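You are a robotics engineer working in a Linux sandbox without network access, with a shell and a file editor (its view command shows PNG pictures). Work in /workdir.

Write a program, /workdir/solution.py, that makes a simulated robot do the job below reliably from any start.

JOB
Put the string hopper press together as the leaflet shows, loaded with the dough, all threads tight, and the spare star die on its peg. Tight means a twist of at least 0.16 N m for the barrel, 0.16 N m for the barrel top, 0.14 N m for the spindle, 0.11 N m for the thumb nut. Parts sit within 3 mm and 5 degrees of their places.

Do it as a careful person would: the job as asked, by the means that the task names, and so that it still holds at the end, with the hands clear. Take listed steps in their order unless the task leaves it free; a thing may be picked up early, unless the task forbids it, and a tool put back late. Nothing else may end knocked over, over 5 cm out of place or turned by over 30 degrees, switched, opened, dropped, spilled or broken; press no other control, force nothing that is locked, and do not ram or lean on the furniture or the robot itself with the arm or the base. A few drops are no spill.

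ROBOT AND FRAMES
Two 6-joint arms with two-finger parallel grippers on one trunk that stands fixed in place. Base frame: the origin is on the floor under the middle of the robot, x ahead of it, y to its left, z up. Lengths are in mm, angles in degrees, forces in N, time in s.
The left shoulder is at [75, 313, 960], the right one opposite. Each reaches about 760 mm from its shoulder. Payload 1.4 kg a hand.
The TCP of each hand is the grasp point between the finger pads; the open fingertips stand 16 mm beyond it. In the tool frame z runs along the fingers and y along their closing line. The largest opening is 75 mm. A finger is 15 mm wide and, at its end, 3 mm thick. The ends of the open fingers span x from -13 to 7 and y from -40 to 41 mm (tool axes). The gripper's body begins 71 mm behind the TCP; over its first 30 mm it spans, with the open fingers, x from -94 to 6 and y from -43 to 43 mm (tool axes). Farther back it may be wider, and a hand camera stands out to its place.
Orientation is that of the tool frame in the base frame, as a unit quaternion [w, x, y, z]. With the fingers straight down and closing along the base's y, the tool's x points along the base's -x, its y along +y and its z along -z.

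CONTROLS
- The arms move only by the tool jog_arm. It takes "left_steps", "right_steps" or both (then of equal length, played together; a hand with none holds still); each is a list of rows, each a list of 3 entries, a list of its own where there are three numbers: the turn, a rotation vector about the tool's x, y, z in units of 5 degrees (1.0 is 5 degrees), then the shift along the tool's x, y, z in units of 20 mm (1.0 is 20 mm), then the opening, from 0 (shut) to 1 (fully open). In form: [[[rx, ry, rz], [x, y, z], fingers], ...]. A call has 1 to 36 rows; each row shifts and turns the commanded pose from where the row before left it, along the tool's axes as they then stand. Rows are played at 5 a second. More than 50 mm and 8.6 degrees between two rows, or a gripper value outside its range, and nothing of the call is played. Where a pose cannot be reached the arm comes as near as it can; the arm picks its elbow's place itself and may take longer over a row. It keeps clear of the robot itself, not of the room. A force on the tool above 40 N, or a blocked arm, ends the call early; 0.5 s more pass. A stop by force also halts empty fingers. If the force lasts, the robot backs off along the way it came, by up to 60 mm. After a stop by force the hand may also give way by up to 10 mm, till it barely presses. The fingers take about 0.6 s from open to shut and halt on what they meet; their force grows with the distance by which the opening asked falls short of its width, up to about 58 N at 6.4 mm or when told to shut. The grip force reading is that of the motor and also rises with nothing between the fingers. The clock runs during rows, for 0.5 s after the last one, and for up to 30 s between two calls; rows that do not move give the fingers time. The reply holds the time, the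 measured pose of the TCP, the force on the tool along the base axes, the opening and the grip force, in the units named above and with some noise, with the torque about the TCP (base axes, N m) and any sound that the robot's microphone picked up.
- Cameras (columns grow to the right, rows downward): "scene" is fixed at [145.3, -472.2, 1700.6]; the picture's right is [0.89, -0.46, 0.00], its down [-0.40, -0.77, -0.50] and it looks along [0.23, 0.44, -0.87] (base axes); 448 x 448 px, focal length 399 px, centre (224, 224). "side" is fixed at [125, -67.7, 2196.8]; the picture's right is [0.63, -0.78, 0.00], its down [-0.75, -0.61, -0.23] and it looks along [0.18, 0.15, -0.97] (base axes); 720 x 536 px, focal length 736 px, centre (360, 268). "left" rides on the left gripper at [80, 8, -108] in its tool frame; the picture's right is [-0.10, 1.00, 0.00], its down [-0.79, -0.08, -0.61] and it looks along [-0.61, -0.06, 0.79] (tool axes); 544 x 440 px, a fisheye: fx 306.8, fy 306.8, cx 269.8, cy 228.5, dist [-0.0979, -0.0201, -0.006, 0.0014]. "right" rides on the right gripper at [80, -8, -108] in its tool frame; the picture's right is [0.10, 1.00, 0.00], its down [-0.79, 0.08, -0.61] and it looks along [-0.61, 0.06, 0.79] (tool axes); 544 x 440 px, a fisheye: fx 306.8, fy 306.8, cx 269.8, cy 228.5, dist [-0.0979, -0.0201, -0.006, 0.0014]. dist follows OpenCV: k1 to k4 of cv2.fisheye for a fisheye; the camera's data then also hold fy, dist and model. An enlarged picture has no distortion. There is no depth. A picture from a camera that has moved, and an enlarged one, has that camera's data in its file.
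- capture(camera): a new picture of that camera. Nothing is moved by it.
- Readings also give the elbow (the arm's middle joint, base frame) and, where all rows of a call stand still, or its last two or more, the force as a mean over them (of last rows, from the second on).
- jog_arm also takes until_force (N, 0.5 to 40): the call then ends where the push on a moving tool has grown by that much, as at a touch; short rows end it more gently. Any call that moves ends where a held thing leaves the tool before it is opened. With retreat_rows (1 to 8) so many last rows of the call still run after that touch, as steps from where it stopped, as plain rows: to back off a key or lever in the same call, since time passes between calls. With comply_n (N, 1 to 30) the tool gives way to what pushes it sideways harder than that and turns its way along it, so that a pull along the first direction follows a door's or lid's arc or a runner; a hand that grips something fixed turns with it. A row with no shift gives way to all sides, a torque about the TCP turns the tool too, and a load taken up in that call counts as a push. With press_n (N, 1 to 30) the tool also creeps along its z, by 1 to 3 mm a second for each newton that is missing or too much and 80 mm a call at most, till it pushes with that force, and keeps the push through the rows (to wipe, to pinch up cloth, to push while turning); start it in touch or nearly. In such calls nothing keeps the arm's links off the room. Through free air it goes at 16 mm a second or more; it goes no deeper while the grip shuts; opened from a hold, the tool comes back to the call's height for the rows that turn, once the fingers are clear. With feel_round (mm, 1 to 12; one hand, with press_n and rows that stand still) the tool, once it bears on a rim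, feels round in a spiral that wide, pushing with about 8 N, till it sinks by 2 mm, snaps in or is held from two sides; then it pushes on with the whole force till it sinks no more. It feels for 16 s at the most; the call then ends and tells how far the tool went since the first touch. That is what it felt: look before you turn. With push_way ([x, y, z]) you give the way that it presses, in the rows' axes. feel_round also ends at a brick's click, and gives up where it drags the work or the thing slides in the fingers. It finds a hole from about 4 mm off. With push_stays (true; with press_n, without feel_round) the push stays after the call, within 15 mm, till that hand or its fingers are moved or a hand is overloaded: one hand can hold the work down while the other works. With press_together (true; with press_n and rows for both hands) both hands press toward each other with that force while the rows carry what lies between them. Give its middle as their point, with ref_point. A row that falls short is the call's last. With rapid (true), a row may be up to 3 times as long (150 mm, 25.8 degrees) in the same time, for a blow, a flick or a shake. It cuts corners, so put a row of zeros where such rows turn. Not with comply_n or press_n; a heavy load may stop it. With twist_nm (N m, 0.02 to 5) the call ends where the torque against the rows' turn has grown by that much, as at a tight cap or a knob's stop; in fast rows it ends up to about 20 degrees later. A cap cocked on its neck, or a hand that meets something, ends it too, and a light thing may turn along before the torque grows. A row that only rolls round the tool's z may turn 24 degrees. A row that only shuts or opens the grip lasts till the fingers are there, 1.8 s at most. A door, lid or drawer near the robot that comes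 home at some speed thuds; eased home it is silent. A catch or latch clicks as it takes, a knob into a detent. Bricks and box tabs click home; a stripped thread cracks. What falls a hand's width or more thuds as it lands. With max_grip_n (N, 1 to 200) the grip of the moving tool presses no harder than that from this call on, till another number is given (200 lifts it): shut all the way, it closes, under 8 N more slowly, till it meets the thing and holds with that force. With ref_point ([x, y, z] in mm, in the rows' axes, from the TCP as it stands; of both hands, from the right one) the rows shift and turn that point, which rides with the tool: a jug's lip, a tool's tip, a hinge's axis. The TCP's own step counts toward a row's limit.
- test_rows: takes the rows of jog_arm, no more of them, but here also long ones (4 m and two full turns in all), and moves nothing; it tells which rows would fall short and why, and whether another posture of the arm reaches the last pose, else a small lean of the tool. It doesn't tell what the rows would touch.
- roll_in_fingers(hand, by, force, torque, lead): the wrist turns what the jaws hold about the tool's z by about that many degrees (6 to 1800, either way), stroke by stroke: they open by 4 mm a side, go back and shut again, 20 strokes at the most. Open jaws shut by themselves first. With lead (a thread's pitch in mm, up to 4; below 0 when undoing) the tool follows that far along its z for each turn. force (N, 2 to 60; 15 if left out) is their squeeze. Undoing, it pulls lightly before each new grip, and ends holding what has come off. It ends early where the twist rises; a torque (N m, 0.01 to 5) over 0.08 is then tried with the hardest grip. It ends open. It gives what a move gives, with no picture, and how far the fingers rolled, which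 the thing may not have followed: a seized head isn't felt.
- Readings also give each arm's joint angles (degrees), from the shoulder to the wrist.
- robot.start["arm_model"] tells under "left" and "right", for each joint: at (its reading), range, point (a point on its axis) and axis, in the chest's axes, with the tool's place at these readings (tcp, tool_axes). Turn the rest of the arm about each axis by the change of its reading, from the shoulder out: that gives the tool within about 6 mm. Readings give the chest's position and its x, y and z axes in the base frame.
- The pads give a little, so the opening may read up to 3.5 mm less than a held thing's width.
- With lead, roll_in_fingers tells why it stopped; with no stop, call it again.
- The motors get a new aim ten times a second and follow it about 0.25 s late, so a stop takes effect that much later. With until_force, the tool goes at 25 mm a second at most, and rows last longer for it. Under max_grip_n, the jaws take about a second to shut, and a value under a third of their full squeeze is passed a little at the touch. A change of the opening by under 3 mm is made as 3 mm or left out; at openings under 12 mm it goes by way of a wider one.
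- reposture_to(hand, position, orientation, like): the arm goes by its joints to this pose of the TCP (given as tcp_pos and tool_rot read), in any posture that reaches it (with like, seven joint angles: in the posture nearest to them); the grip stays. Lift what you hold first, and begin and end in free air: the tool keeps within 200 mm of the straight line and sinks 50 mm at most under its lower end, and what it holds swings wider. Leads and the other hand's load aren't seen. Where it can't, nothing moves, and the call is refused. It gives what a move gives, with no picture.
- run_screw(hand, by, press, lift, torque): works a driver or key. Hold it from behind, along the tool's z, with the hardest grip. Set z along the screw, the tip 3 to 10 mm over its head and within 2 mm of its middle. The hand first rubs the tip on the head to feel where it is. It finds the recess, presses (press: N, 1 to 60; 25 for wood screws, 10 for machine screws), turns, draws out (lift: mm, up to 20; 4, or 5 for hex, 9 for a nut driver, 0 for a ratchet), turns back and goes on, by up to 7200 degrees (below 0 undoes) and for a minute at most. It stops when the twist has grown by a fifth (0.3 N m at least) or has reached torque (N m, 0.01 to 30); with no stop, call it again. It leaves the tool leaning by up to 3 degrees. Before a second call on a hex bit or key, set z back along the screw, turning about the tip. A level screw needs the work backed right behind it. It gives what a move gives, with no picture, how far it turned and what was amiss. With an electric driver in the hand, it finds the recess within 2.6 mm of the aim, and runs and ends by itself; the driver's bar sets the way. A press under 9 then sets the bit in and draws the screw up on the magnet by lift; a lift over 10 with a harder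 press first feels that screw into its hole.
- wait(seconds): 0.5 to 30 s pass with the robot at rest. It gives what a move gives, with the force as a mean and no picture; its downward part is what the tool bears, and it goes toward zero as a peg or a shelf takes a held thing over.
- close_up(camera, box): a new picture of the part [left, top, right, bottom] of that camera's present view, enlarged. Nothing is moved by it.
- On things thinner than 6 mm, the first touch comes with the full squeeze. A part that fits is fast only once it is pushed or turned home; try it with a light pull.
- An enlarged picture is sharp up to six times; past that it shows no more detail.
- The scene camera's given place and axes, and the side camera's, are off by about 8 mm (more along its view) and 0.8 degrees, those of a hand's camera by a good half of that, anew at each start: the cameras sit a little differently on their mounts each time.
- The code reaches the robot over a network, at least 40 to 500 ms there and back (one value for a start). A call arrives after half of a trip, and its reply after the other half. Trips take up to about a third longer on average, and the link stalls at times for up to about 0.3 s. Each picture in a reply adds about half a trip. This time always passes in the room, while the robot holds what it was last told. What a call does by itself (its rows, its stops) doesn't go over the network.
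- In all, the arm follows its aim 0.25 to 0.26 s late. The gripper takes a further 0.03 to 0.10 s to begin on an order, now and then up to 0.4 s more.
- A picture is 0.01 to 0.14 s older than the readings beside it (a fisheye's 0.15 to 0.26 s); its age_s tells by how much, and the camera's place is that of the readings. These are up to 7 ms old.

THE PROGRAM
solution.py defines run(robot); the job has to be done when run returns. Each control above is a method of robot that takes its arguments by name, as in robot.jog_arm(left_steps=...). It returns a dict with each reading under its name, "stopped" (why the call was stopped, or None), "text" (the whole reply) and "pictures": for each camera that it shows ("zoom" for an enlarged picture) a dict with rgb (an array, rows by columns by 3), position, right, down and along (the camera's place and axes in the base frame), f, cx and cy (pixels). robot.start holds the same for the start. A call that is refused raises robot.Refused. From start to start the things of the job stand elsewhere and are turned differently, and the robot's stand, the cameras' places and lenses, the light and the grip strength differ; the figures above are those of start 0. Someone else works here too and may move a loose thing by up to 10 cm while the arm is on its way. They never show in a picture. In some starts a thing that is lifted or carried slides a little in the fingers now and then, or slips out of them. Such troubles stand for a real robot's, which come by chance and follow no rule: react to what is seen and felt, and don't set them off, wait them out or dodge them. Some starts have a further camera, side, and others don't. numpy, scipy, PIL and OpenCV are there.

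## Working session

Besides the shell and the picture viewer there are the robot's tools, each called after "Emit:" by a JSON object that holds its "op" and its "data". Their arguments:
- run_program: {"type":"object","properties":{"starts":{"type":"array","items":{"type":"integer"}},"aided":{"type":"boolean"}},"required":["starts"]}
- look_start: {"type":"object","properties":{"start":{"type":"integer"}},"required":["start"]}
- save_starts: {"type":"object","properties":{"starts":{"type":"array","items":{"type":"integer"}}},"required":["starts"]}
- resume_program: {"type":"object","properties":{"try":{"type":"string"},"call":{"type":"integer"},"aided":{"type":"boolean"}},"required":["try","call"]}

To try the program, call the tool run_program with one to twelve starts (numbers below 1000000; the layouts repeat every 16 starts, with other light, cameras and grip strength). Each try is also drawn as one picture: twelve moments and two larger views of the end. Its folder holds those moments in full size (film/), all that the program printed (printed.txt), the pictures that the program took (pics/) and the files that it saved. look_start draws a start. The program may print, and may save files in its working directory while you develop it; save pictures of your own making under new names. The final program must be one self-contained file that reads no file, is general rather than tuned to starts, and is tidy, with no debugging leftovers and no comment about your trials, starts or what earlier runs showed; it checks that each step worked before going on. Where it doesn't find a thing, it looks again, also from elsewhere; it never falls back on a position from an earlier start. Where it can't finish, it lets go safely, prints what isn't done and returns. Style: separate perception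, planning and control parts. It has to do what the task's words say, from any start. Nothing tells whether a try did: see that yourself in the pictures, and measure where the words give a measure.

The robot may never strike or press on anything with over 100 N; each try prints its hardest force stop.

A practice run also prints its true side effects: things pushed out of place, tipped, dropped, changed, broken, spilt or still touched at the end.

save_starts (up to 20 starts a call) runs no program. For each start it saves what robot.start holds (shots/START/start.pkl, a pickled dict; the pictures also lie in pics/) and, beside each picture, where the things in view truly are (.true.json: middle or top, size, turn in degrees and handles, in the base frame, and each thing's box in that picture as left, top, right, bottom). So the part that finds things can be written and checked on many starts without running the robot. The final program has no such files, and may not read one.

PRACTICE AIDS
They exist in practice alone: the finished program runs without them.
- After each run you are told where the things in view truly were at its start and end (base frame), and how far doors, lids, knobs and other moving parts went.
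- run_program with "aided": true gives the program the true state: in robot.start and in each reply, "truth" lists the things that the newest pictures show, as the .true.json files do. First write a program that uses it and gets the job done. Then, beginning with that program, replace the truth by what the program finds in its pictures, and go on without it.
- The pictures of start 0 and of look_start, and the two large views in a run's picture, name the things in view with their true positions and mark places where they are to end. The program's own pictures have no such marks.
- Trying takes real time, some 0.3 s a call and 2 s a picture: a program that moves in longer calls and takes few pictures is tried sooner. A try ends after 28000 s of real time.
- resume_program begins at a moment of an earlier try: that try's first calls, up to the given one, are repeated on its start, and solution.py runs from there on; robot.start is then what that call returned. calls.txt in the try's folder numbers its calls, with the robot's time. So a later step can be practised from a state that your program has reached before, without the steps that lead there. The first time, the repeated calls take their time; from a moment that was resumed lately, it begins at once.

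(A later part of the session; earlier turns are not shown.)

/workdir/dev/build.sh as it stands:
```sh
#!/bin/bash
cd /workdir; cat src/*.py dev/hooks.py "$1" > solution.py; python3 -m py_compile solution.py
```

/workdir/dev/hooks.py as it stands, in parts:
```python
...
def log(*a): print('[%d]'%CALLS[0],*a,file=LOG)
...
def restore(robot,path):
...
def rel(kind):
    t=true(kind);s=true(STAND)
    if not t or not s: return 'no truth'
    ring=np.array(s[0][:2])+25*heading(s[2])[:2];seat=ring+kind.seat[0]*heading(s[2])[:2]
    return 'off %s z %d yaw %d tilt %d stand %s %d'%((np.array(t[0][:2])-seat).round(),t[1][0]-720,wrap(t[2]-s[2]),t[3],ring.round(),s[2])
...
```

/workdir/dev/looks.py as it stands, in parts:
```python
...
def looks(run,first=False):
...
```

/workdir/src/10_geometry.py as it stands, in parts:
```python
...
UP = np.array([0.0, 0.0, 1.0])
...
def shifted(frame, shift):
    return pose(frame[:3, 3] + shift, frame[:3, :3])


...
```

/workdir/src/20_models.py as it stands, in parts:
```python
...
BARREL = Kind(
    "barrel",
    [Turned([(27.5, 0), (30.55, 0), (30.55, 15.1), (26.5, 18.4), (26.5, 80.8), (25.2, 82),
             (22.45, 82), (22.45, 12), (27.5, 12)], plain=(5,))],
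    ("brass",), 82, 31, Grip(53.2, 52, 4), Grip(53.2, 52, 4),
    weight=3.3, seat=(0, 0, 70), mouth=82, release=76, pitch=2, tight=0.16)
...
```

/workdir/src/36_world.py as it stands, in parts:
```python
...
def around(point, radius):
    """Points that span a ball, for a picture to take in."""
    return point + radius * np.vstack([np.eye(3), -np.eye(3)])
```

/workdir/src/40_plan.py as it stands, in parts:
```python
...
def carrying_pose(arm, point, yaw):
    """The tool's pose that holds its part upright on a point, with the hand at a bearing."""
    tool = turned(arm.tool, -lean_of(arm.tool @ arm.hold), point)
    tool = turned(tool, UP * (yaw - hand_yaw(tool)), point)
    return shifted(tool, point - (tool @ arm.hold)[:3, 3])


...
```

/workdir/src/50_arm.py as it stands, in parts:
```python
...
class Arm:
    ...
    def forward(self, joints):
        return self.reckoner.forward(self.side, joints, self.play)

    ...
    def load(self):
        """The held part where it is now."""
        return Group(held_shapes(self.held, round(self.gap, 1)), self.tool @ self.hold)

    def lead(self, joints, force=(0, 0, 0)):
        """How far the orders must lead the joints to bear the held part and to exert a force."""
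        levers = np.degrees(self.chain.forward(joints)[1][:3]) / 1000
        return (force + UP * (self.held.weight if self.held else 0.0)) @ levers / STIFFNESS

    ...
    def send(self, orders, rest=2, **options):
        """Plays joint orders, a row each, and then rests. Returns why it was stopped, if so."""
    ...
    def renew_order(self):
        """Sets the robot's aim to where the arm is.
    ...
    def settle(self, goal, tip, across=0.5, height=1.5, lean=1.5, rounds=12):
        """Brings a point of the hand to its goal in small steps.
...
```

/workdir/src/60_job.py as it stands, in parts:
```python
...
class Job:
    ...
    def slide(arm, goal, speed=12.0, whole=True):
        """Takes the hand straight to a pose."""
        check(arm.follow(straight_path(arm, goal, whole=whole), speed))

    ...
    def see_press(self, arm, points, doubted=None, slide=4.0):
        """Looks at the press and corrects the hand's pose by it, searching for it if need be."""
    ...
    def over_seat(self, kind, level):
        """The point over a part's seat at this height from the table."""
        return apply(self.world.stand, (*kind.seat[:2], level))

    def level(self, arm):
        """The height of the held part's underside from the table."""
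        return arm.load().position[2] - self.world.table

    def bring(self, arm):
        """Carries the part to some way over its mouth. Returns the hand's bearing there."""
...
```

```bash
cd /workdir/runs/051_start22; grep "WATCH\|TROUBLE\|TEXT" dev.log | grep -v "reposture_to None\|see_thread\|WATCH fit\|WATCH screw\|WATCH place" | cut -c1-130; grep "tighten<\|<turn" ../051_start25/dev.log | awk -F'm \\[' '{split($1,a," ");split($2,b,",");printf "%s:%s ",a[1],b[3]} END{print ""}' | tr -d '[] ' | sed 's/\([0-9]*\):/ \1:/g' | head -c 100
```

```text
[24] WATCH learn_arm None  None 
[61] WATCH learn_arm None  None 
[78] WATCH prepare None  None 
[97] WATCH drag_stand None  None 
[111] WATCH drag_stand None  None 
[111] WATCH draw_stand_near None  None 
[120] WATCH take star die  off [ -4. 403.] z 29 yaw 167 tilt 0 stand [391. 108.] 104 
[123] WATCH bring star die  off [2. 0.] z 44 yaw 112 tilt 1 stand [391. 108.] 104 -36.88263203774317
[132] WATCH put_in star die  off [-1.  1.] z 20 yaw 112 tilt 0 stand [391. 108.] 104 
[135] WATCH confirm star die est z 19.8 off [-1.  1.] z 20 yaw 112 tilt 0 stand [391. 108.] 104 
[148] WATCH take brass die  off [ 20. 214.] z 29 yaw 167 tilt 0 stand [391. 108.] 104 
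[151] WATCH bring brass die  off [ 0. -0.] z 98 yaw 135 tilt 0 stand [391. 108.] 104 -28.69959705225798
[160] WATCH put_in brass die  off [-1. -0.] z 86 yaw 135 tilt 1 stand [391. 108.] 104 
[163] WATCH confirm brass die est z 79.0 off [-1. -0.] z 79 yaw 135 tilt 0 stand [391. 108.] 104 
[172] WATCH take barrel  off [ 153. -211.] z 17 yaw 168 tilt 1 stand [391. 108.] 104 
[180] WATCH bring barrel  off [1. 1.] z 111 yaw -134 tilt 2 stand [391. 108.] 104 79.50910636975166
[416] WATCH put_in barrel  off [-1. -0.] z 80 yaw -130 tilt 1 stand [391. 108.] 104 
[418] WATCH start_thread barrel  off [0. 1.] z 76 yaw 142 tilt 0 stand [391. 108.] 104 75.50791584827795
[499] WATCH tighten barrel est z 69.3 off [0. 1.] z 70 yaw -133 tilt 0 stand [391. 108.] 104 True
[503] WATCH confirm barrel est z 70.0 off [0. 1.] z 70 yaw -133 tilt 0 stand [391. 108.] 104 
[513] WATCH take dough  off [167. 305.] z 16 yaw 140 tilt 1 stand [391. 108.] 104 
[516] WATCH bring dough  off [-3.  3.] z 158 yaw 100 tilt 1 stand [391. 108.] 104 -28.746178820840353
[540] WATCH put_in dough  off [ 0. -0.] z 113 yaw 100 tilt 1 stand [391. 108.] 104 
[543] WATCH confirm dough est z 82.0 off [ 1. -2.] z 82 yaw 99 tilt 0 stand [390. 109.] 105 
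[555] WATCH take piston  off [  -5. -211.] z 14 yaw 171 tilt 1 stand [394. 109.] 100 
[558] WATCH bring piston  off [-4.  0.] z 164 yaw -168 tilt 1 stand [394. 109.] 100 -28.749151788041313
[565] WATCH put_in piston  off [0. 0.] z 136 yaw -169 tilt 0 stand [394. 109.] 100 
[568] WATCH confirm piston est z 136.0 off [0. 0.] z 136 yaw -169 tilt 0 stand [394. 109.] 100 
[580] WATCH take barrel top  off [119. 214.] z 19 yaw -119 tilt 1 stand [394. 109.] 100 
[583] WATCH bring barrel top  off [-1.  2.] z 158 yaw -90 tilt 2 stand [394. 109.] 100 31.5555803600554
[587] WATCH put_in barrel top  off [0. 0.] z 148 yaw -90 tilt 0 stand [394. 109.] 100 
[589] WATCH start_thread barrel top  off [0. 0.] z 147 yaw 120 tilt 0 stand [394. 109.] 100 147.16666666666666
[644] WATCH tighten barrel top est z 142.2 off [0. 0.] z 142 yaw -89 tilt 0 stand [394. 109.] 100 True
[648] WATCH confirm barrel top est z 142.0 off [0. 0.] z 142 yaw -89 tilt 0 stand [394. 109.] 100 
[662] WATCH take spindle  off [ 155. -316.] z 35 yaw 171 tilt 0 stand [394. 109.] 100 
[670] WATCH bring spindle  off [ 1. -2.] z 194 yaw -111 tilt 1 stand [394. 109.] 100 89.20641773036684
[694] WATCH put_in spindle  off [-1. -1.] z 176 yaw -111 tilt 1 stand [394. 109.] 100 
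[696] WATCH start_thread spindle  off [-1.  0.] z 173 yaw 159 tilt 0 stand [394. 109.] 100 173.25233229408647
[778] WATCH tighten spindle est z 162.4 off [0. 0.] z 162 yaw -112 tilt 0 stand [394. 109.] 100 True
[782] WATCH confirm spindle est z 162.0 off [0. 0.] z 162 yaw -112 tilt 0 stand [394. 109.] 100 
[808] WATCH take cross handle  off [  71. -263.] z 18 yaw 172 tilt 1 stand [394. 109.] 100 
[816] WATCH bring cross handle  off [-2.  1.] z 269 yaw 160 tilt 0 stand [394. 109.] 100 79.500000021269
[902] WATCH put_in cross handle  off [-1.  0.] z 234 yaw 160 tilt 0 stand [394. 109.] 100 
[910] WATCH confirm cross handle est z 234.0 off [-1.  0.] z 234 yaw 160 tilt 0 stand [394. 109.] 100 
[921] WATCH take thumb nut  off [   0. -319.] z 21 yaw 171 tilt 0 stand [394. 109.] 100 
[929] WATCH bring thumb nut  off [ 2. -5.] z 267 yaw -125 tilt 0 stand [394. 109.] 100 79.17332194247373
[967] WATCH put_in thumb nut  off [-1. -1.] z 250 yaw -124 tilt 0 stand [394. 109.] 100 
[969] WATCH start_thread thumb nut  off [0. 0.] z 247 yaw 161 tilt 0 stand [394. 109.] 100 247.79163882381673
[1100] WATCH tighten thumb nut est z 242.1 off [0. 0.] z 242 yaw -134 tilt 0 stand [394. 109.] 100 True
[1104] WATCH confirm thumb nut est z 242.0 off [0. 0.] z 242 yaw -134 tilt 0 stand [394. 109.] 100 
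[1105] WATCH put_back None  None 
 241:0. 1254:0. 08261:0. 09268:0. 08274:0. 08275:0. 09276:0. 08277:0. 06278:0. 06279:0. 11280:0. 082
```

```bash
cd /workdir/runs/051_start22; awk -F'[][]' '$2>=178 && $2<=235' dev.log | grep -v "LOOK\|CHECK" | sed 's/ sd .*//; s/ m \[.*//; s/  */ /g' | cut -c1-175
```

```text
[180] fit fit_hold sup 0.97 d [ 0.49 0.09 0.13 -0.34 -0.41 0.33]
[180] fit fix_hand sup 0.98 d [-5. 0.06 0.12 0.07 0.39 0.31]
[180] WATCH bring barrel off [1. 1.] z 111 yaw -134 tilt 2 stand [391. 108.] 104 79.50910636975166
[181] r follow<slide t247 tip [404.1 105.7 853.5] lag [-0.27 1.01 0.27 -0.99 -0.46 -0.51] mv [-0.25 1.36 2.63 -2.26 -1.2 -0.1 ] gap 52.7 34.7 f [ 0.3 1.2 -0.8]
[182] r settle<line_up t248 tip [403.7 106.6 853.6] lag [-0.14 -0.02 0.05 -0.98 0.38 -0.04] mv [ 0.14 0.02 -0.05 -0.06 0.28 0.04] gap 52.7 34.9 f [-8.2 -7.6 -6.2]
[183] r settle<line_up t249 tip [405.2 106.2 853.9] lag [-0.14 0. 0.09 -0.97 0.31 -0.13] mv [-0. -0.02 -0.03 -0.12 0.53 0.1 ] gap 52.7 35.0 f [-4.7 -4.7 -4.8]
[184] r settle<line_up t250 tip [406.7 106.8 853.5] lag [-0.05 0.65 0.22 -0.96 0.48 -0.11] mv [-0.08 0.14 -0.12 -0.25 -0.03 -0.02] gap 52.7 34.7 f [-12.1 -11.5 -4.6]
[185] r relax<settle t251 tip [404.9 106.7 853.3] lag [-0.14 0.02 -0.04 -0.26 -0.01 0.02] mv [ 0.14 -0.02 0.03 0.24 0.01 -0.02] gap 52.7 35.0 f [-9.5 -9.3 -5.4]
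[186] r settle<line_up t252 tip [405.9 107. 854.8] lag [-0.02 -0.04 0.42 -1.03 0.37 -0.02] mv [ 0.02 0.04 -0.42 0.21 0.21 0.03] gap 52.7 34.8 f [-4.9 -4.8 -4.3]
[187] r settle<line_up t253 tip [405.8 106.6 854.8] lag [ 0.01 0.12 0.09 -0.61 0.45 -0.02] mv [-0.03 -0.16 0.33 -0.19 -0.02 -0. ] gap 52.7 34.6 f [ 1.1 1.1 -2.4]
[188] r settle<line_up t254 tip [405.9 106.6 854.8] lag [ 0.02 0.06 0.22 -0.8 0.53 -0.01] mv [-0.01 0.07 -0.12 0.09 0. -0. ] gap 52.7 34.6 f [-0.9 -0.6 -1.9]
[189] r settle<line_up t255 tip [406.7 105.3 852.4] lag [ 0.17 0.14 -0.51 -0.27 0.1 0. ] mv [-0.15 -0.09 0.73 -0.59 -0.1 -0.02] gap 52.7 34.6 f [-3.7 -3.4 -3.6]
[190] r settle<line_up t256 tip [405.9 106.8 852.9] lag [-0. 0.03 -0.21 -0.91 -0.49 -0.01] mv [ 0.17 0.11 -0.3 0.12 -0.06 0.01] gap 52.7 34.7 f [-3.4 -3.4 -4.6]
[191] r settle<line_up t257 tip [406.3 106.4 853.1] lag [ 0.04 0.09 -0.28 -0.76 0.36 -0.01] mv [-0.04 -0.06 0.08 -0.06 0.06 0.01] gap 52.7 34.6 f [-0.7 -1.2 -4.1]
[192] r settle<line_up t258 tip [407.7 106.6 852.4] lag [ 0.15 0.2 -0.72 -0.28 0.1 -0. ] mv [-0.11 -0.11 0.44 -0.65 -0.09 -0.01] gap 52.7 34.1 f [-3. -3.3 -3.4]
[193] r settle<line_up t259 tip [407. 107.5 852.7] lag [ 0.08 0.11 -0.48 -0.58 -0.26 0.02] mv [ 0.07 0.09 -0.24 0.16 -0.2 -0.02] gap 52.7 34.4 f [-1.6 -1.4 -4.1]
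[194] r relax<settle t260 tip [406.5 106.2 853.2] lag [ 0.03 -0.07 0.32 -0.61 -0.11 0.01] mv [-0.03 0.07 -0.32 0.58 0.1 -0.01] gap 52.7 34.3 f [ 0.4 -0.1 -3.8]
[200] fit fit_hold sup 0.92 d [ 0.52 0.03 0.16 -0.36 -0.41 0.34]
[200] fit fix_hand sup 0.95 d [ 1.14 -0.67 0.47 0.18 0.19 -0.01]
[201] r settle<line_up t265 tip [406.3 106.9 852.6] lag [-0.01 0. -0.03 -0.59 0.33 -0.04] mv [ 0.01 -0. 0.03 -0.09 0.28 0.05] gap 52.7 34.7 f [-3.4 -2.4 -4.3]
[202] r settle<line_up t266 tip [406.9 106.7 852.6] lag [ 0.05 -0.07 0.11 -0.85 0.46 -0.03] mv [-0.06 0.07 -0.13 0.07 -0.01 -0.02] gap 52.7 35.1 f [-4.4 -4.1 -4.4]
[203] r settle<line_up t267 tip [407. 107.6 852.3] lag [ 0.01 0.22 -0.58 -0.08 0.08 -0. ] mv [ 0.03 -0.29 0.69 -0.79 -0.08 -0.02] gap 52.7 34.9 f [ 2.7 2.6 -2.2]
[204] r settle<line_up t268 tip [406.9 106.8 851.5] lag [ 0.06 0.2 -0.71 -0.05 0.45 -0.01] mv [-0.05 0.02 0.13 0.03 0.01 0.01] gap 52.7 34.4 f [ 2.6 2.9 -3.2]
[205] r settle<line_up t269 tip [407.9 108.3 852.5] lag [ 0.03 0.2 -0.56 -0.25 0.02 -0.03] mv [ 0.03 0. -0.15 -0.27 -0.02 0.02] gap 52.7 34.6 f [ 3.4 2.7 -3. ]
[206] r settle<line_up t270 tip [405.3 106.1 852.8] lag [-0.08 0.13 -0.19 -0.7 0.19 -0.02] mv [ 0.11 0.07 -0.38 1.13 0.22 -0.01] gap 52.7 35.5 f [-0.5 -0.1 -3. ]
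[207] r settle<line_up t271 tip [405.9 106. 852.6] lag [-0.03 0.02 -0.04 -0.96 0.47 -0.01] mv [-0.05 0.1 -0.15 0.06 0.01 -0.01] gap 52.7 34.7 f [-4.7 -4.1 -4.3]
[208] r settle<line_up t272 tip [405. 106.7 852.7] lag [-0.12 0.12 -0.21 -0.88 0.11 -0.02] mv [ 0.09 -0.1 0.17 -0.13 -0.1 0.01] gap 52.7 35.1 f [-0.7 -0.7 -3.2]
[209] r relax<settle t273 tip [404.6 105.5 852.3] lag [ 0.06 -0.03 0.01 -0.29 0.02 0.01] mv [-0.06 0.03 -0.01 0.26 -0.02 -0.01] gap 52.7 34.5 f [-0.9 -0.2 -5. ]
[215] fit fit_hold sup 0.92 d [ 0.53 0.03 0.16 -0.35 -0.43 0.36]
[215] fit fix_hand sup 0.93 d [-0.97 0.6 0.32 0.13 0.12 0.03]
[216] r settle<line_up t278 tip [405.7 105.4 852.3] lag [ 0.03 -0.1 0.21 -1.11 -0. -0.02] mv [-0.03 0.1 -0.21 0.09 0. 0.02] gap 52.7 34.8 f [-4.5 -4.6 -4.2]
[217] r settle<line_up t279 tip [405.8 105.4 852.4] lag [ 0.04 -0.12 0.27 -1.13 -0.01 0.01] mv [-0. 0.02 -0.06 0.04 0.01 -0.03] gap 52.7 35.1 f [-4.1 -4.7 -4.9]
[218] r settle<line_up t280 tip [405.3 106.1 852.5] lag [-0.06 -0. 0.04 -0.97 -0.01 -0. ] mv [ 0.1 -0.12 0.23 -0.25 0. 0.02] gap 52.7 35.3 f [-2.2 -2.4 -3.6]
[219] r settle<line_up t281 tip [407.5 107.1 854.1] lag [-0.04 -0.03 0.38 -1.11 0.19 -0.01] mv [-0.02 0.03 -0.33 -0.17 0.24 0.02] gap 52.7 34.6 f [-0.9 -2.1 -2.8]
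[220] r settle<line_up t282 tip [407.7 107.7 852.7] lag [-0.07 0.58 0.39 -0.9 0.01 -0. ] mv [ 0.03 0.17 -0.01 -0.19 -0.01 -0.01] gap 52.7 34.5 f [-0.7 -1.6 -2.4]
[221] r relax<settle t283 tip [407. 106.8 852.7] lag [ 0. 0.05 -0.06 -0.23 -0.06 -0.02] mv [-0. -0.06 0.06 0.22 0.06 0.02] gap 52.7 34.9 f [-4. -2.5 -4.2]
[222] r settle<line_up t284 tip [407.1 106.3 852.5] lag [ 0.07 -0.05 0.05 -0.65 -0.25 -0.01] mv [-0.07 0.05 -0.05 0.1 -0.11 0.01] gap 52.7 35.0 f [ -8.8 -10. -5.3]
[223] r settle<line_up t285 tip [407. 106.6 852.8] lag [ 0.04 -0.02 0.06 -0.76 -0.47 -0.02] mv [ 0.03 -0.03 -0.01 -0. 0.03 0.01] gap 52.7 34.5 f [-3.9 -3.9 -4.3]
[224] r settle<line_up t286 tip [407.9 107.2 852.9] lag [ 0.09 0.08 -0.17 -0.42 -0.42 -0.02] mv [-0.05 -0.09 0.24 -0.45 -0.12 0. ] gap 52.7 35.0 f [ 1.6 1.9 -2.7]
[225] r relax<settle t286 tip [407.2 105.6 853.4] lag [ 0.03 -0.12 0.42 -0.8 -0.1 0.01] mv [-0.03 0.12 -0.43 0.77 0.09 -0.01] gap 52.7 35.1 f [-3.2 -3.5 -2.8]
[231] fit fit_hold sup 0.93 d [ 0.45 -0.1 0.19 -0.38 -0.38 0.33]
[231] fit fix_hand sup 0.94 d [ 0.75 -0.66 0.1 0.02 0.03 -0.04]
[232] r settle<line_up t291 tip [407.4 106.7 853. ] lag [ 0.02 0.17 -0.51 -0.11 -0.26 0.01] mv [-0.02 -0.17 0.51 -0.66 -0.12 -0.01] gap 52.7 35.0 f [ 4.3 3.9 -2.7]
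[233] r settle<line_up t292 tip [407.4 106.7 853.2] lag [-0.04 0.1 -0.31 -0.74 -0.16 0.01] mv [ 0.06 0.07 -0.19 0.16 0.15 0. ] gap 52.7 35.0 f [ 2.5 2.6 -2.3]
[234] r settle<line_up t293 tip [407.7 106.3 853. ] lag [ 0.02 -0.05 -0.09 -0.79 -0.14 0.03] mv [-0.06 0.14 -0.23 0.2 -0.02 -0.02] gap 52.7 35.7 f [-3.5 -2.7 -4. ]
[235] r settle<line_up t294 tip [406.9 106.7 853.1] lag [-0.07 0.09 -0.31 -0.49 -0.47 -0. ] mv [ 0.08 -0.13 0.22 -0.12 -0.03 0.03] gap 52.7 34.3 f [-1.3 -0.7 -2.6]
```

```bash
cd /workdir/runs/051_start22; awk -F'[][]' '($2>=164 && $2<=180) || ($2>=405 && $2<=420)' dev.log | grep -v "LOOK\|CHECK" | sed 's/ sd .*//; s/ m \[.*//; s/  */ /g' | cut -c1-165; python3 - <<'EOF'
import json
for l in open('raw.log'):
    r=json.loads(l)
    if r[0] in (172,179,181,194,225,300,400): print(r[0],r[1],r[3])
EOF
python3 - <<'EOF'
import sys
sys.path.insert(0,'/workdir/dev')
import pickle,numpy as np
f=open('/workdir/runs/051_start22/looks.pkl','rb');last=0
while True:
    try:r=pickle.load(f)
    except EOFError:break
    if 179<r['n']<420 and r['n']!=last and r['held']:
        last=r['n'];p=(r['tool']@r['hold'])[:3,3]-r['stand'][:3,3];t=r['truth']['barrel']
        print(r['n'],p.round(1),t['foot_top_z'][0]-720,t['centre'][:2],t['tilt'],end=' | ')
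EOF
```

```text
[164] l relax<travel t221 tip [407.4 108.6 831.5] lag [-0.05 0.02 -0.04 0.14 -0.03 0.02] mv [ 0.05 -0.02 0.04 -0.14 0.03 -0.02] gap 56.8 0.0 f [ 5.7 -2.6 0.7]
[165] l follow<travel t224 tip [305. 414.5 947.7] lag [-0.54 -0.76 0.43 0.67 -0.32 -0.71] mv [-54.81 -41.98 28.92 3.99 0.76 -0.95] gap 56.8 0.0 f [4.5 1.1 1.4]
[166] r relax<travel t225 tip [ 304.2 -413. 950. ] lag [ 0.05 0.26 -0.36 0.02 -0.02 -0.1 ] mv [-0.05 -0.26 0.36 -0.02 0.02 0.1 ] gap 75.1 0.1 f [-2.3 0.3 -0.8]
[167] r follow<travel t230 tip [ 567.3 -103.4 818.9] lag [-0. 0.98 -0.08 -0.12 0.51 0.17] mv [ 45.64 52.8 -47.69 -21.07 -0.96 -0.18] gap 75.1 0.1 f [-2.2 -1.2 2. ]
[168] fit fit_in_depth sup 0.91 d [ 0.39 1.23 0.55 -0.21 -0.42 0. ]
[169] r follow<slide t232 tip [ 569.2 -102.5 777.6] lag [ 0.11 0.71 0.88 -0.75 0.46 0.31] mv [ 0.3 3.29 3.36 -6.73 0.28 0.07] gap 75.1 0.0 f [0.6 0.1 2.7]
[170] fit fit_in_depth sup 0.91 d [ 0.35 -0.29 -0.64 -0.58 -0.05 0. ]
[171] r set_gap<close t234 tip [ 567.2 -103. 772.3] lag [ 0.09 0.29 0.55 -0.49 0.45 0.02] mv [ 0.02 0.41 0.33 -0.26 0. 0.28] gap 52.7 35.0 f [ 1.1 -0.2 1.6]
[172] r follow<slide t236 tip [ 565.4 -104.1 787.1] lag [ 0.08 -1.02 -0.81 0.31 0.17 -0.11] mv [-0.15 -1.09 -1.33 3.05 -0.19 0.04] gap 52.7 35.0 f [-0.3 -0.1 -5.9]
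[172] WATCH take barrel off [ 153. -211.] z 17 yaw 168 tilt 1 stand [391. 108.] 104 
[173] r relax<travel t237 tip [ 564.7 -104.1 788.5] lag [-0.06 -0. 0.45 -0.66 -0.08 0.02] mv [ 0.06 0. -0.45 0.64 0.08 -0.02] gap 52.7 34.9 f [ 0.6 0. -3.6]
[174] r follow<travel t242 tip [405.4 107.6 879.1] lag [-0.13 1.25 0.3 -0.83 -0.29 -0.58] mv [ 25.81 -5.91 -11.24 18.38 -12.5 -30.03] gap 52.7 35.1 f [ 1.8 1.1 -0. ]
[180] fit fit_hold sup 0.97 d [ 0.49 0.09 0.13 -0.34 -0.41 0.33]
[180] fit fix_hand sup 0.98 d [-5. 0.06 0.12 0.07 0.39 0.31]
[180] WATCH bring barrel off [1. 1.] z 111 yaw -134 tilt 2 stand [391. 108.] 104 79.50910636975166
[408] fit fit_hold sup 0.91 d [ 0.4 0.51 0.22 0.01 -0.3 0.21]
[408] fit fix_hand sup 0.94 d [ 0.2 -0.63 -0.11 -0.02 0.06 0.02]
[409] r sink<enter t451 tip [407. 105.9 845.3] lag [-0.04 1.26 0.01 0.06 -0.05 -0.03] mv [ 0.04 0.06 -0.01 -0.06 0.04 0.03] gap 52.7 34.2 f [ 1.9 1.3 -0.5]
[415] fit fit_hold sup 0.91 d [ 0.38 0.51 0.25 0.05 -0.27 0.18]
[415] fit fix_hand sup 0.94 d [-0.15 0.04 -0.12 -0.01 0.02 0.01]
[416] r follow<slide t457 tip [408.7 105.4 845.6] lag [-0.14 1.18 -0.7 0.21 -0.48 -0.16] mv [-0.31 0.29 -0.56 0.34 -0.43 -0.03] gap 52.7 34.0 f [-8. -6.6 -3.7]
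[416] WATCH put_in barrel off [-1. -0.] z 80 yaw -130 tilt 1 stand [391. 108.] 104 
[417] r swing<turn t463 tip [407.6 108.6 841. ] lag [ 0.1 0.9 0.6 0.39 -0.08 0.77] mv [ 6.09 5.92 -10.86 10.42 35.62 88.79] gap 52.7 34.8 f [ 0.2 -1.2 -0.6]
[418] r relax<start_thread t464 tip [408.4 108.5 841. ] lag [ 0.1 -0.19 0.41 -0.19 0.08 -0.01] mv [-0.1 0.19 -0.41 0.2 -0.07 0.01] gap 52.7 34.6 f [-3.7 -4.1 -4. ]
[418] WATCH start_thread barrel off [0. 1.] z 76 yaw 142 tilt 0 stand [391. 108.] 104 75.50791584827795
[419] r set_gap<let_go t465 tip [408.4 108.5 841.2] lag [ 0.1 -1.28 -0.3 -0.38 0.43 -0.09] mv [-0. -0.07 0.08 -0.04 -0.01 0.04] gap 63.6 0.1 f [ 1.1 1.5 -2. ]
[420] r follow<slide t467 tip [395.5 109. 864.6] lag [ 0.25 -0.48 -1.86 1.37 0.31 0.45] mv [ 1.07 -2.43 -0.87 3.76 0.07 0.97] gap 63.6 0.0 f [ 3.2 3. -2.3]
[420] WATCH place barrel est z 75.5 off [0. 1.] z 76 yaw 142 tilt 0 stand [391. 108.] 104 
172 right [20.5, 57.5, 0.0, 61.8, 43.2, 87.8, 1.8]
181 right [46.2, 53.0, 0.0, 52.8, 59.9, 74.2, -28.3]
194 right [46.3, 53.1, 0.0, 52.8, 59.4, 74.9, -28.2]
225 right [46.3, 53.2, 0.0, 52.3, 59.8, 75.4, -28.2]
300 right [46.1, 53.4, 0.0, 52.8, 59.6, 75.0, -28.7]
400 right [45.9, 53.5, 0.0, 53.4, 59.0, 73.5, -32.5]
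180 [ -2.6   1.7 111.1] 111.0 [392.0, 109.0] 2 | 200 [-0.  -0.3 87. ] 88.0 [389.0, 109.0] 0 | 215 [-2.6 -1.3 86.3] 87.0 [389.0, 107.0] 1 | 231 [ 0.5 -1.6 87.3] 88.0 [390.0, 108.0] 1 | 243 [-0.4  0.9 87.3] 88.0 [391.0, 109.0] 1 | 258 [-0.4 -0.1 86.3] 87.0 [390.0, 108.0] 1 | 265 [-1.9 -3.2 80.6] 82.0 [388.0, 106.0] 1 | 284 [-1.5 -1.6 83.4] 84.0 [389.0, 107.0] 0 | 306 [-1.7 -2.4 82.5] 83.0 [389.0, 106.0] 1 | 328 [-1.3 -2.3 84.9] 86.0 [388.0, 107.0] 0 | 344 [-0.2 -1.7 82.4] 83.0 [390.0, 106.0] 0 | 363 [-1.3 -0.2 83.9] 85.0 [390.0, 108.0] 0 | 370 [-2.4 -2.7 80.5] 82.0 [388.0, 106.0] 0 | 386 [-1.8 -0.7 83.8] 84.0 [389.0, 107.0] 0 | 408 [-0.5 -1.  79.5] 80.0 [389.0, 107.0] 1 | 415 [-0.8  0.1 78.9] 80.0 [390.0, 108.0] 1 | 
```

```bash
cd /workdir; cat > dev/x51.py <<'EOF'
@guarded
def run(robot):
    job=restore(robot,'/workdir/runs/051_start22/cp0172_take_barrel.pkl');arm=job.working
    yaw=job.bring(arm)
    job.slide(arm,carrying_pose(arm,job.over_seat(BARREL,95),yaw))
    def step(j,d,base):
        o=base.copy();o[j]+=d;b=arm.joints;arm.send([o],rest=1)
        log('STEP',j,d,'pos',arm.joints-base0,'mv',arm.joints-b)
    for rep in range(2):
        base=arm.ease;base0=arm.joints.copy();arm.send([base]);log('STEP base',arm.joints-base0,'lead',arm.lead(arm.joints),arm.joints)
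        for j in (3,2):
            for d in (-.4,-.8,-1.2,-.8,-.4,0,.4,.8,1.2,.8,.4,0,-.4,-.8,0): step(j,d,base)
        b=arm.joints;arm.renew_order();log('STEP renew',arm.joints-b,arm.gap)
        b=arm.joints;arm.renew_order();log('STEP renew',arm.joints-b,arm.gap)
EOF
dev/build.sh dev/x51.py
```

```text
(no output)
```

Emit:
{"op": "resume_program", "data": {"try": "051_start22", "call": 172, "aided": true}}

```text
start 22: the program ran to its end; ended at 310 s after 70 calls; force stops 0; side effects: press barrel is still touched; picture: runs/052_start22/film.png
truly, at the start (base frame, mm): press stand middle [500.0, 110.0, 761.0], turned 93.0 degrees; brass die middle [412.0, 320.0, 735.0], turned -89.0 degrees; star die middle [411.0, 425.0, 735.0], turned -89.0 degrees; dough roll middle [561.0, 414.0, 751.0], turned -116.0 degrees; piston middle [393.0, -106.0, 736.0], turned -88.0 degrees; cross handle middle [469.0, -153.0, 731.0], turned -88.0 degrees; barrel middle [547.0, -101.0, 765.0], turned -88.0 degrees; barrel top middle [514.0, 323.0, 742.0], turned -18.0 degrees; spindle middle [550.0, -206.0, 769.0], turned -88.0 degrees; thumb nut middle [395.0, -211.0, 736.0], turned -88.0 degrees; parts tray middle [477.0, 381.0, 727.0], turned -89.0 degrees; yellow t-shirt middle [532.0, 700.0, 742.0], its own corners (two of the hem, then the upper outer ends) [[481.0, 676.0, 723.0], [536.0, 706.0, 722.0], [565.0, 638.0, 721.0], [488.0, 815.0, 721.0]], the middle of its top edge [578.0, 735.0, 722.0], 22% lying open; parts tray middle [469.0, -163.0, 733.0], turned -88.0 degrees
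truly, at the end (base frame, mm): press stand middle [397.0, 84.0, 761.0], turned 104.0 degrees; brass die middle [390.0, 108.0, 800.0], turned -121.0 degrees; star die middle [412.0, 23.0, 741.0], turned -144.0 degrees; dough roll middle [561.0, 414.0, 751.0], turned -116.0 degrees; piston middle [393.0, -106.0, 736.0], turned -88.0 degrees; cross handle middle [469.0, -153.0, 731.0], turned -88.0 degrees; barrel middle [383.0, 104.0, 860.0], turned -30.0 degrees; barrel top middle [514.0, 323.0, 742.0], turned -18.0 degrees; spindle middle [550.0, -206.0, 769.0], turned -88.0 degrees; thumb nut middle [395.0, -211.0, 736.0], turned -88.0 degrees; parts tray middle [477.0, 381.0, 727.0], turned -89.0 degrees; parts tray middle [469.0, -163.0, 733.0], turned -88.0 degrees; leaflet middle [820.0, 28.0, 853.0], turned -99.0 degrees; yellow t-shirt middle [532.0, 700.0, 742.0], its own corners (two of the hem, then the upper outer ends) [[481.0, 676.0, 723.0], [536.0, 706.0, 722.0], [565.0, 638.0, 721.0], [488.0, 815.0, 721.0]], the middle of its top edge [578.0, 735.0, 722.0], 22% lying open
```

```bash
cd /workdir/runs; grep STEP $(ls -d 052*)/dev.log | sed 's/  */ /g' | cut -c1-150
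```

```text
[177] STEP base [ 0.09 -0.04 0.02 0.35 -0.08 0.04] lead [ 0. -1.14 -0.64 -0.4 -0.46 0.1 ] [ 46.18 52.39 51.7 61.7 74.12 -28.39]
[178] STEP 3 -0.4 pos [ 0.06 -0.01 -0.07 0.44 -0.1 0.03] mv [-0.04 0.03 -0.09 0.09 -0.01 -0.01]
[179] STEP 3 -0.8 pos [ 0.06 -0.1 -0.27 -0.07 -0.08 0.04] mv [ 0. -0.09 -0.2 -0.51 0.02 0.01]
[180] STEP 3 -1.2 pos [ 0.04 0.02 -0.5 0.05 -0.07 0.03] mv [-0.02 0.12 -0.23 0.12 0. -0. ]
[181] STEP 3 -0.8 pos [-0.01 -0.08 -0.28 -0.09 -0.08 0.02] mv [-0.05 -0.1 0.22 -0.14 -0.01 -0.02]
[182] STEP 3 -0.4 pos [ 0.03 -0.08 -0.1 -0.11 -0.1 0.03] mv [ 0.03 -0. 0.17 -0.02 -0.02 0.01]
[183] STEP 3 0 pos [ 0.02 -0.14 0.13 -0.06 -0.1 0.02] mv [-0.01 -0.05 0.23 0.05 -0. -0.01]
[184] STEP 3 0.4 pos [ 0.1 -0.11 0.13 0.36 -0.02 0.04] mv [0.08 0.02 0.01 0.42 0.09 0.03]
[185] STEP 3 0.8 pos [ 0.08 -0.05 0.02 1.01 0. 0.03] mv [-0.02 0.07 -0.11 0.64 0.02 -0.02]
[186] STEP 3 1.2 pos [ 0.05 -0.13 0.19 0.92 -0.03 -0.04] mv [-0.03 -0.09 0.17 -0.08 -0.03 -0.07]
[187] STEP 3 0.8 pos [ 0.04 -0.02 -0.01 1.12 -0.03 -0.05] mv [-0.01 0.11 -0.2 0.2 -0. -0.01]
[188] STEP 3 0.4 pos [-0. -0.1 0.19 0.8 -0. 0.01] mv [-0.04 -0.08 0.2 -0.32 0.03 0.06]
[189] STEP 3 0 pos [ 0. 0.09 -0.16 0.96 -0.01 0.04] mv [ 0. 0.18 -0.36 0.16 -0.01 0.03]
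[190] STEP 3 -0.4 pos [-0.01 -0.12 0.45 -0.12 -0.12 0.05] mv [-0.02 -0.21 0.62 -1.08 -0.11 0.01]
[191] STEP 3 -0.8 pos [ 0.01 0.04 0.01 0.14 -0.08 0.05] mv [ 0.02 0.17 -0.44 0.26 0.03 0. ]
[192] STEP 3 0 pos [ 0.04 -0.33 1.14 -0.34 -0.03 0.05] mv [ 0.04 -0.37 1.12 -0.48 0.05 0. ]
[193] STEP 2 -0.4 pos [ 0.04 0.01 0.11 0.51 -0.04 0.04] mv [-0.01 0.34 -1.03 0.85 -0.01 -0.01]
[194] STEP 2 -0.8 pos [-0.01 0.05 -0.29 0.63 -0.09 0.03] mv [-0.05 0.04 -0.4 0.12 -0.05 -0.01]
[195] STEP 2 -1.2 pos [ 0.01 0.17 -1.08 0.75 -0.11 0.05] mv [ 0.03 0.12 -0.78 0.12 -0.02 0.01]
[196] STEP 2 -0.8 pos [ 0. -0.11 -0.55 0.28 -0.1 0.05] mv [-0.01 -0.28 0.53 -0.47 0.01 0.01]
[197] STEP 2 -0.4 pos [ 0.01 -0.02 -0.43 0.38 -0.1 0.02] mv [ 0.01 0.09 0.11 0.11 -0.01 -0.04]
[198] STEP 2 0 pos [-0. -0.04 0.15 0.19 -0.08 0.02] mv [-0.01 -0.01 0.59 -0.19 0.02 0. ]
[199] STEP 2 0.4 pos [-0.02 -0.14 0.38 0.11 -0.09 0.03] mv [-0.02 -0.11 0.23 -0.09 -0. 0.01]
[200] STEP 2 0.8 pos [ 0.09 -0.2 0.59 0.1 -0.02 0.03] mv [ 0.11 -0.06 0.2 -0.01 0.07 0. ]
[201] STEP 2 1.2 pos [ 0.02 -0.12 0.62 0.43 -0.04 -0. ] mv [-0.07 0.09 0.03 0.33 -0.02 -0.04]
[202] STEP 2 0.8 pos [ 0.04 -0.04 0.46 0.5 -0.05 0.01] mv [ 0.02 0.08 -0.16 0.07 -0.01 0.01]
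[203] STEP 2 0.4 pos [ 0.07 0.01 0.28 0.68 -0.03 0.01] mv [ 0.03 0.04 -0.18 0.18 0.02 0. ]
[204] STEP 2 0 pos [-0.03 0.06 0.11 0.74 -0.07 0.03] mv [-0.1 0.06 -0.16 0.07 -0.04 0.02]
[205] STEP 2 -0.4 pos [-0.03 0.3 -1.46 1.26 -0.07 0.01] mv [-0. 0.23 -1.57 0.52 0.01 -0.02]
[206] STEP 2 -0.8 pos [-0.08 0.29 -1.48 1.22 -0.11 0.03] mv [-0.05 -0.01 -0.02 -0.04 -0.05 0.02]
[207] STEP 2 0 pos [-0.09 0.03 -0.53 0.66 -0.08 0.02] mv [-0.01 -0.26 0.94 -0.57 0.03 -0.01]
[208] STEP renew [ 0.04 -0.11 0.3 0. 0. 0. ] 52.7
[209] STEP renew [ 0.03 0.08 -0.09 0.31 -0.01 -0.03] 52.7
[210] STEP base [ 0. -0.02 0.07 0.1 0.02 -0.01] lead [ 0. -1.13 -0.64 -0.37 -0.46 0.1 ] [ 46.06 52.41 51.42 62.42 74.14 -28.45]
[211] STEP 3 -0.4 pos [ 0.04 -0.14 0.4 -0.08 -0.02 0.03] mv [ 0.04 -0.12 0.33 -0.18 -0.04 0.03]
[212] STEP 3 -0.8 pos [0.04 0.09 0.02 0.13 0. 0.05] mv [ 0. 0.23 -0.39 0.21 0.02 0.03]
[213] STEP 3 -1.2 pos [-0.02 0.05 0.13 -0.45 -0.03 0.03] mv [-0.07 -0.05 0.11 -0.58 -0.03 -0.02]
[214] STEP 3 -0.8 pos [-0.04 -0.06 0.32 -0.54 -0.02 0.03] mv [-0.01 -0.11 0.2 -0.09 0. -0. ]
[215] STEP 3 -0.4 pos [0.04 0.04 0.18 0.06 0.01 0.05] mv [ 0.07 0.1 -0.15 0.61 0.03 0.02]
[216] STEP 3 0 pos [ 0.05 0.09 0.14 0.46 -0.02 0.04] mv [ 0.01 0.05 -0.04 0.39 -0.02 -0.01]
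[217] STEP 3 0.4 pos [ 0.04 -0.12 0.45 0.27 -0.01 0.04] mv [-0.01 -0.21 0.32 -0.18 0.01 -0. ]
[218] STEP 3 0.8 pos [ 0.05 -0.04 0.35 0.58 0.08 -0.05] mv [ 0.01 0.08 -0.11 0.31 0.09 -0.09]
[219] STEP 3 1.2 pos [ 0.12 0.01 0.44 1.14 0.1 -0.06] mv [ 0.06 0.05 0.09 0.56 0.02 -0.02]
[220] STEP 3 0.8 pos [ 0.07 0.07 0.33 1.16 0.08 -0.02] mv [-0.05 0.06 -0.11 0.02 -0.02 0.04]
[221] STEP 3 0.4 pos [ 0.06 0.05 0.26 0.7 -0.03 -0.06] mv [-0. -0.02 -0.07 -0.46 -0.11 -0.04]
[222] STEP 3 0 pos [ 0.05 0.11 0.06 0.77 -0.02 0.02] mv [-0.01 0.06 -0.2 0.07 0.01 0.09]
[223] STEP 3 -0.4 pos [ 0.02 -0.12 0.46 -0.02 0.01 0.04] mv [-0.04 -0.23 0.41 -0.79 0.03 0.02]
[224] STEP 3 -0.8 pos [ 0.03 0.03 0.17 0.16 -0.03 0.05] mv [ 0.02 0.15 -0.3 0.18 -0.04 0.01]
[225] STEP 3 0 pos [ 0.11 -0.06 0.33 0.15 0.05 0.04] mv [ 0.08 -0.09 0.16 -0.01 0.08 -0.01]
[226] STEP 2 -0.4 pos [ 0.08 0.01 0.14 0.34 -0.01 0.03] mv [-0.03 0.07 -0.18 0.19 -0.06 -0.01]
[227] STEP 2 -0.8 pos [ 0.08 -0.02 0.15 0.26 -0.04 0.04] mv [-0. -0.03 0. -0.08 -0.03 0.01]
[228] STEP 2 -1.2 pos [ 0.06 0.12 -0.64 0.65 -0.02 0.02] mv [-0.02 0.14 -0.79 0.39 0.01 -0.02]
[229] STEP 2 -0.8 pos [ 0.09 0.01 -0.45 0.53 -0.03 0.03] mv [ 0.03 -0.11 0.19 -0.12 -0. 0.01]
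[230] STEP 2 -0.4 pos [-0.05 -0.11 0.32 0.03 -0.03 0.03] mv [-0.14 -0.12 0.78 -0.5 -0.01 0. ]
[231] STEP 2 0 pos [ 0.06 -0.07 0.18 0.18 0.01 0.03] mv [ 0.11 0.04 -0.14 0.14 0.04 0. ]
[232] STEP 2 0.4 pos [ 0. -0.11 0.25 0.26 0.01 0.03] mv [-0.06 -0.03 0.07 0.08 0. 0. ]
[233] STEP 2 0.8 pos [ 0.12 -0.05 0.13 0.56 0.1 0.03] mv [ 0.11 0.06 -0.13 0.3 0.1 -0.01]
[234] STEP 2 1.2 pos [ 0.05 0.04 0.17 0.86 0.08 -0.06] mv [-0.07 0.09 0.05 0.31 -0.03 -0.08]
[235] STEP 2 0.8 pos [0.11 0.12 0.04 0.93 0.07 0.03] mv [ 0.05 0.08 -0.14 0.07 -0.01 0.09]
[236] STEP 2 0.4 pos [ 0.02 -0.01 0.37 0.49 -0.01 0.02] mv [-0.08 -0.13 0.33 -0.44 -0.08 -0.01]
[237] STEP 2 0 pos [-0. 0.17 -0.36 0.88 -0. 0.04] mv [-0.02 0.18 -0.73 0.39 0.01 0.02]
[238] STEP 2 -0.4 pos [-0.06 0.12 -1.15 1.02 -0.01 0.03] mv [-0.06 -0.05 -0.8 0.15 -0.01 -0.01]
[239] STEP 2 -0.8 pos [-0. 0.1 -1.12 0.98 0. 0. ] mv [ 0.06 -0.02 0.04 -0.04 0.01 -0.03]
[240] STEP 2 0 pos [-0.08 -0.08 -0.12 0.38 -0.02 0.02] mv [-0.08 -0.18 1. -0.6 -0.02 0.02]
[241] STEP renew [ 0.07 0.1 -0.12 0.37 0. 0.01] 52.7
[242] STEP renew [0.03 0.01 0.02 0.01 0.02 0. ] 52.7
```

```bash
cd /workdir/runs/051_start22; awk -F'[][]' '($2>=194 && $2<=260)' dev.log | grep "LOOK" | sed 's/ f \[.*//; s/  */ /g' | cut -c1-165 | head -12; python3 - <<'EOF'
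import json,numpy as np
np.set_printoptions(precision=2,suppress=True)
for run in ('051_start22','051_start25'):
  R=[json.loads(l) for l in open('/workdir/runs/%s/raw.log'%run)]
  out=[]
  for a,b in zip(R,R[1:]):
    if a[1]==b[1] and b[2].startswith('settle') and abs(a[6][2]-b[6][2])<1e-3 and abs(a[6][1]-b[6][1])<1e-3: out.append((b[0],b[7][2]-a[7][2],b[7][2]))
  out=np.array(out)
  for lo in range(0,1100,100):
    m=(out[:,0]>=lo)&(out[:,0]<lo+100)
    if m.sum(): print(lo,m.sum(),'%.2f'%np.sqrt((out[m,1]**2).mean()),'j3 %.0f'%out[m,2].mean(),end=' | ')
  print()
EOF
```

```text
[196] r LOOK t261 tip [406.6 106.2 853. ] lag [ 0.03 -0.12 0.38 -0.64 -0.1 0.01] mv [-0.01 0.06 -0.06 0.03 -0. -0. ] gap 52.7 34.7
[198] r LOOK t263 tip [406.6 106.2 853. ] lag [ 0.03 -0.12 0.38 -0.64 -0.1 0.01] mv [0. 0. 0. 0. 0. 0.] gap 52.7 34.6
[200] r LOOK t264 tip [406.6 106.3 853.1] lag [ 0.03 -0.12 0.39 -0.63 -0.1 0. ] mv [ 0.01 -0.01 -0.01 -0. -0. 0. ] gap 52.7 34.7
[211] r LOOK t274 tip [404.7 105.6 852.4] lag [ 0.06 -0.03 0.02 -0.27 0.02 0. ] mv [-0. -0. -0.02 -0.01 -0. 0. ] gap 52.7 34.7
[213] r LOOK t275 tip [404.7 105.6 852.4] lag [ 0.06 -0.03 0.02 -0.27 0.02 0. ] mv [0. 0. 0. 0. 0. 0.] gap 52.7 34.4
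[215] r LOOK t277 tip [404.7 105.6 852.4] lag [ 0.06 -0.03 0.02 -0.27 0.02 0. ] mv [0. 0. 0. 0. 0. 0.] gap 52.7 34.6
[227] r LOOK t288 tip [407.4 105.4 853.5] lag [ 0.09 -0.11 0.42 -0.81 -0.01 0.02] mv [-0.06 -0.01 0. 0.01 -0.08 -0.01] gap 52.7 34.8
[229] r LOOK t289 tip [407.4 105.4 853.5] lag [ 0.09 -0.11 0.42 -0.81 -0.01 0.02] mv [0. 0. 0. 0. 0. 0.] gap 52.7 34.8
[231] r LOOK t290 tip [407.4 105.4 853.5] lag [ 0.09 -0.11 0.42 -0.81 -0.01 0.02] mv [0. 0. 0. 0. 0. 0.] gap 52.7 34.6
[239] r LOOK t297 tip [406.7 107.6 853.6] lag [-0.09 0.05 -0.14 0.01 -0. 0.02] mv [ 0.04 -0.09 0.14 -0.06 0.01 0.01] gap 52.7 34.6
[241] r LOOK t299 tip [406.7 107.6 853.6] lag [-0.09 0.05 -0.14 0.01 -0. 0.02] mv [0. 0. 0. 0. 0. 0.] gap 52.7 35.0
[243] r LOOK t300 tip [406.6 107.6 853.6] lag [-0.09 0.05 -0.15 0. 0. 0.02] mv [ 0.01 -0. 0.01 0.01 -0. 0. ] gap 52.7 34.9
100 8 0.35 j3 53 | 200 37 0.21 j3 53 | 300 26 0.24 j3 53 | 400 2 0.09 j3 53 | 500 8 0.08 j3 85 | 600 6 0.44 j3 52 | 800 3 0.15 j3 59 | 900 1 0.61 j3 55 | 
100 10 0.03 j3 116 | 200 9 0.13 j3 55 | 300 1 0.06 j3 97 | 400 15 0.26 j3 66 | 500 1 0.00 j3 98 | 600 2 0.02 j3 97 | 900 4 0.10 j3 51 | 
```

```bash
cd /workdir; cat > dev/x52.py <<'EOF'
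@guarded
def run(robot):
    job=restore(robot,'/workdir/runs/051_start22/cp0172_take_barrel.pkl');arm=job.working;k=BARREL
    yaw=job.bring(arm)
    for off in ((2,0),(0,2.5),(-2,-2),(3,-1),(-3,1),(0,0)):
        goal=carrying_pose(arm,job.over_seat(k,k.mouth+3)+(*off,0),yaw)
        job.slide(arm,goal);arm.settle(goal,arm.hold[:3,3],across=1.2,height=1.5,rounds=5)
        job.see_press(arm,around(job.over_seat(k,k.mouth),50),slide=0)
        log('STEP before',arm.load().position-job.over_seat(k,0),rel(k))
        way=(-UP)@arm.chain.forward(arm.order)[0][:3,:3]
        r=arm.send([arm.order]*10,rest=0,press_n=4,feel_round=4,push_way=way.tolist())
        arm.order=arm.joints.copy();arm.renew_order()
        job.see_press(arm,around(job.over_seat(k,k.mouth),50),slide=0)
        log('STEP after',r,arm.load().position-job.over_seat(k,0),rel(k))
        job.slide(arm,shifted(arm.tool,UP*(k.mouth+8-job.level(arm))),speed=5)
EOF
dev/build.sh dev/x52.py
```

```text
(no output)
```

Emit:
{"op": "resume_program", "data": {"try": "051_start22", "call": 172, "aided": true}}

```text
start 22: the program ran to its end; ended at 401 s after 69 calls; force stops 0; side effects: press barrel is still touched; picture: runs/053_start22/film.png
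truly, at the start (base frame, mm): press stand middle [500.0, 110.0, 761.0], turned 93.0 degrees; brass die middle [412.0, 320.0, 735.0], turned -89.0 degrees; star die middle [411.0, 425.0, 735.0], turned -89.0 degrees; dough roll middle [561.0, 414.0, 751.0], turned -116.0 degrees; piston middle [393.0, -106.0, 736.0], turned -88.0 degrees; cross handle middle [469.0, -153.0, 731.0], turned -88.0 degrees; barrel middle [547.0, -101.0, 765.0], turned -88.0 degrees; barrel top middle [514.0, 323.0, 742.0], turned -18.0 degrees; spindle middle [550.0, -206.0, 769.0], turned -88.0 degrees; thumb nut middle [395.0, -211.0, 736.0], turned -88.0 degrees; parts tray middle [477.0, 381.0, 727.0], turned -89.0 degrees; yellow t-shirt middle [532.0, 700.0, 742.0], its own corners (two of the hem, then the upper outer ends) [[481.0, 676.0, 723.0], [536.0, 706.0, 722.0], [565.0, 638.0, 721.0], [488.0, 815.0, 721.0]], the middle of its top edge [578.0, 735.0, 722.0], 22% lying open; parts tray middle [469.0, -163.0, 733.0], turned -88.0 degrees
truly, at the end (base frame, mm): press stand middle [393.0, 86.0, 761.0], turned 107.0 degrees; brass die middle [387.0, 111.0, 800.0], turned -118.0 degrees; star die middle [411.0, 25.0, 741.0], turned -141.0 degrees; dough roll middle [561.0, 414.0, 751.0], turned -116.0 degrees; piston middle [393.0, -106.0, 736.0], turned -88.0 degrees; cross handle middle [469.0, -153.0, 731.0], turned -88.0 degrees; barrel middle [386.0, 107.0, 851.0], turned -22.0 degrees; barrel top middle [514.0, 323.0, 742.0], turned -18.0 degrees; spindle middle [550.0, -206.0, 769.0], turned -88.0 degrees; thumb nut middle [395.0, -211.0, 736.0], turned -88.0 degrees; parts tray middle [477.0, 381.0, 727.0], turned -89.0 degrees; parts tray middle [469.0, -163.0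, 733.0], turned -88.0 degrees; leaflet middle [820.0, 28.0, 853.0], turned -99.0 degrees; yellow t-shirt middle [532.0, 700.0, 742.0], its own corners (two of the hem, then the upper outer ends) [[481.0, 676.0, 723.0], [536.0, 706.0, 722.0], [565.0, 638.0, 721.0], [488.0, 815.0, 721.0]], the middle of its top edge [578.0, 735.0, 722.0], 22% lying open
```

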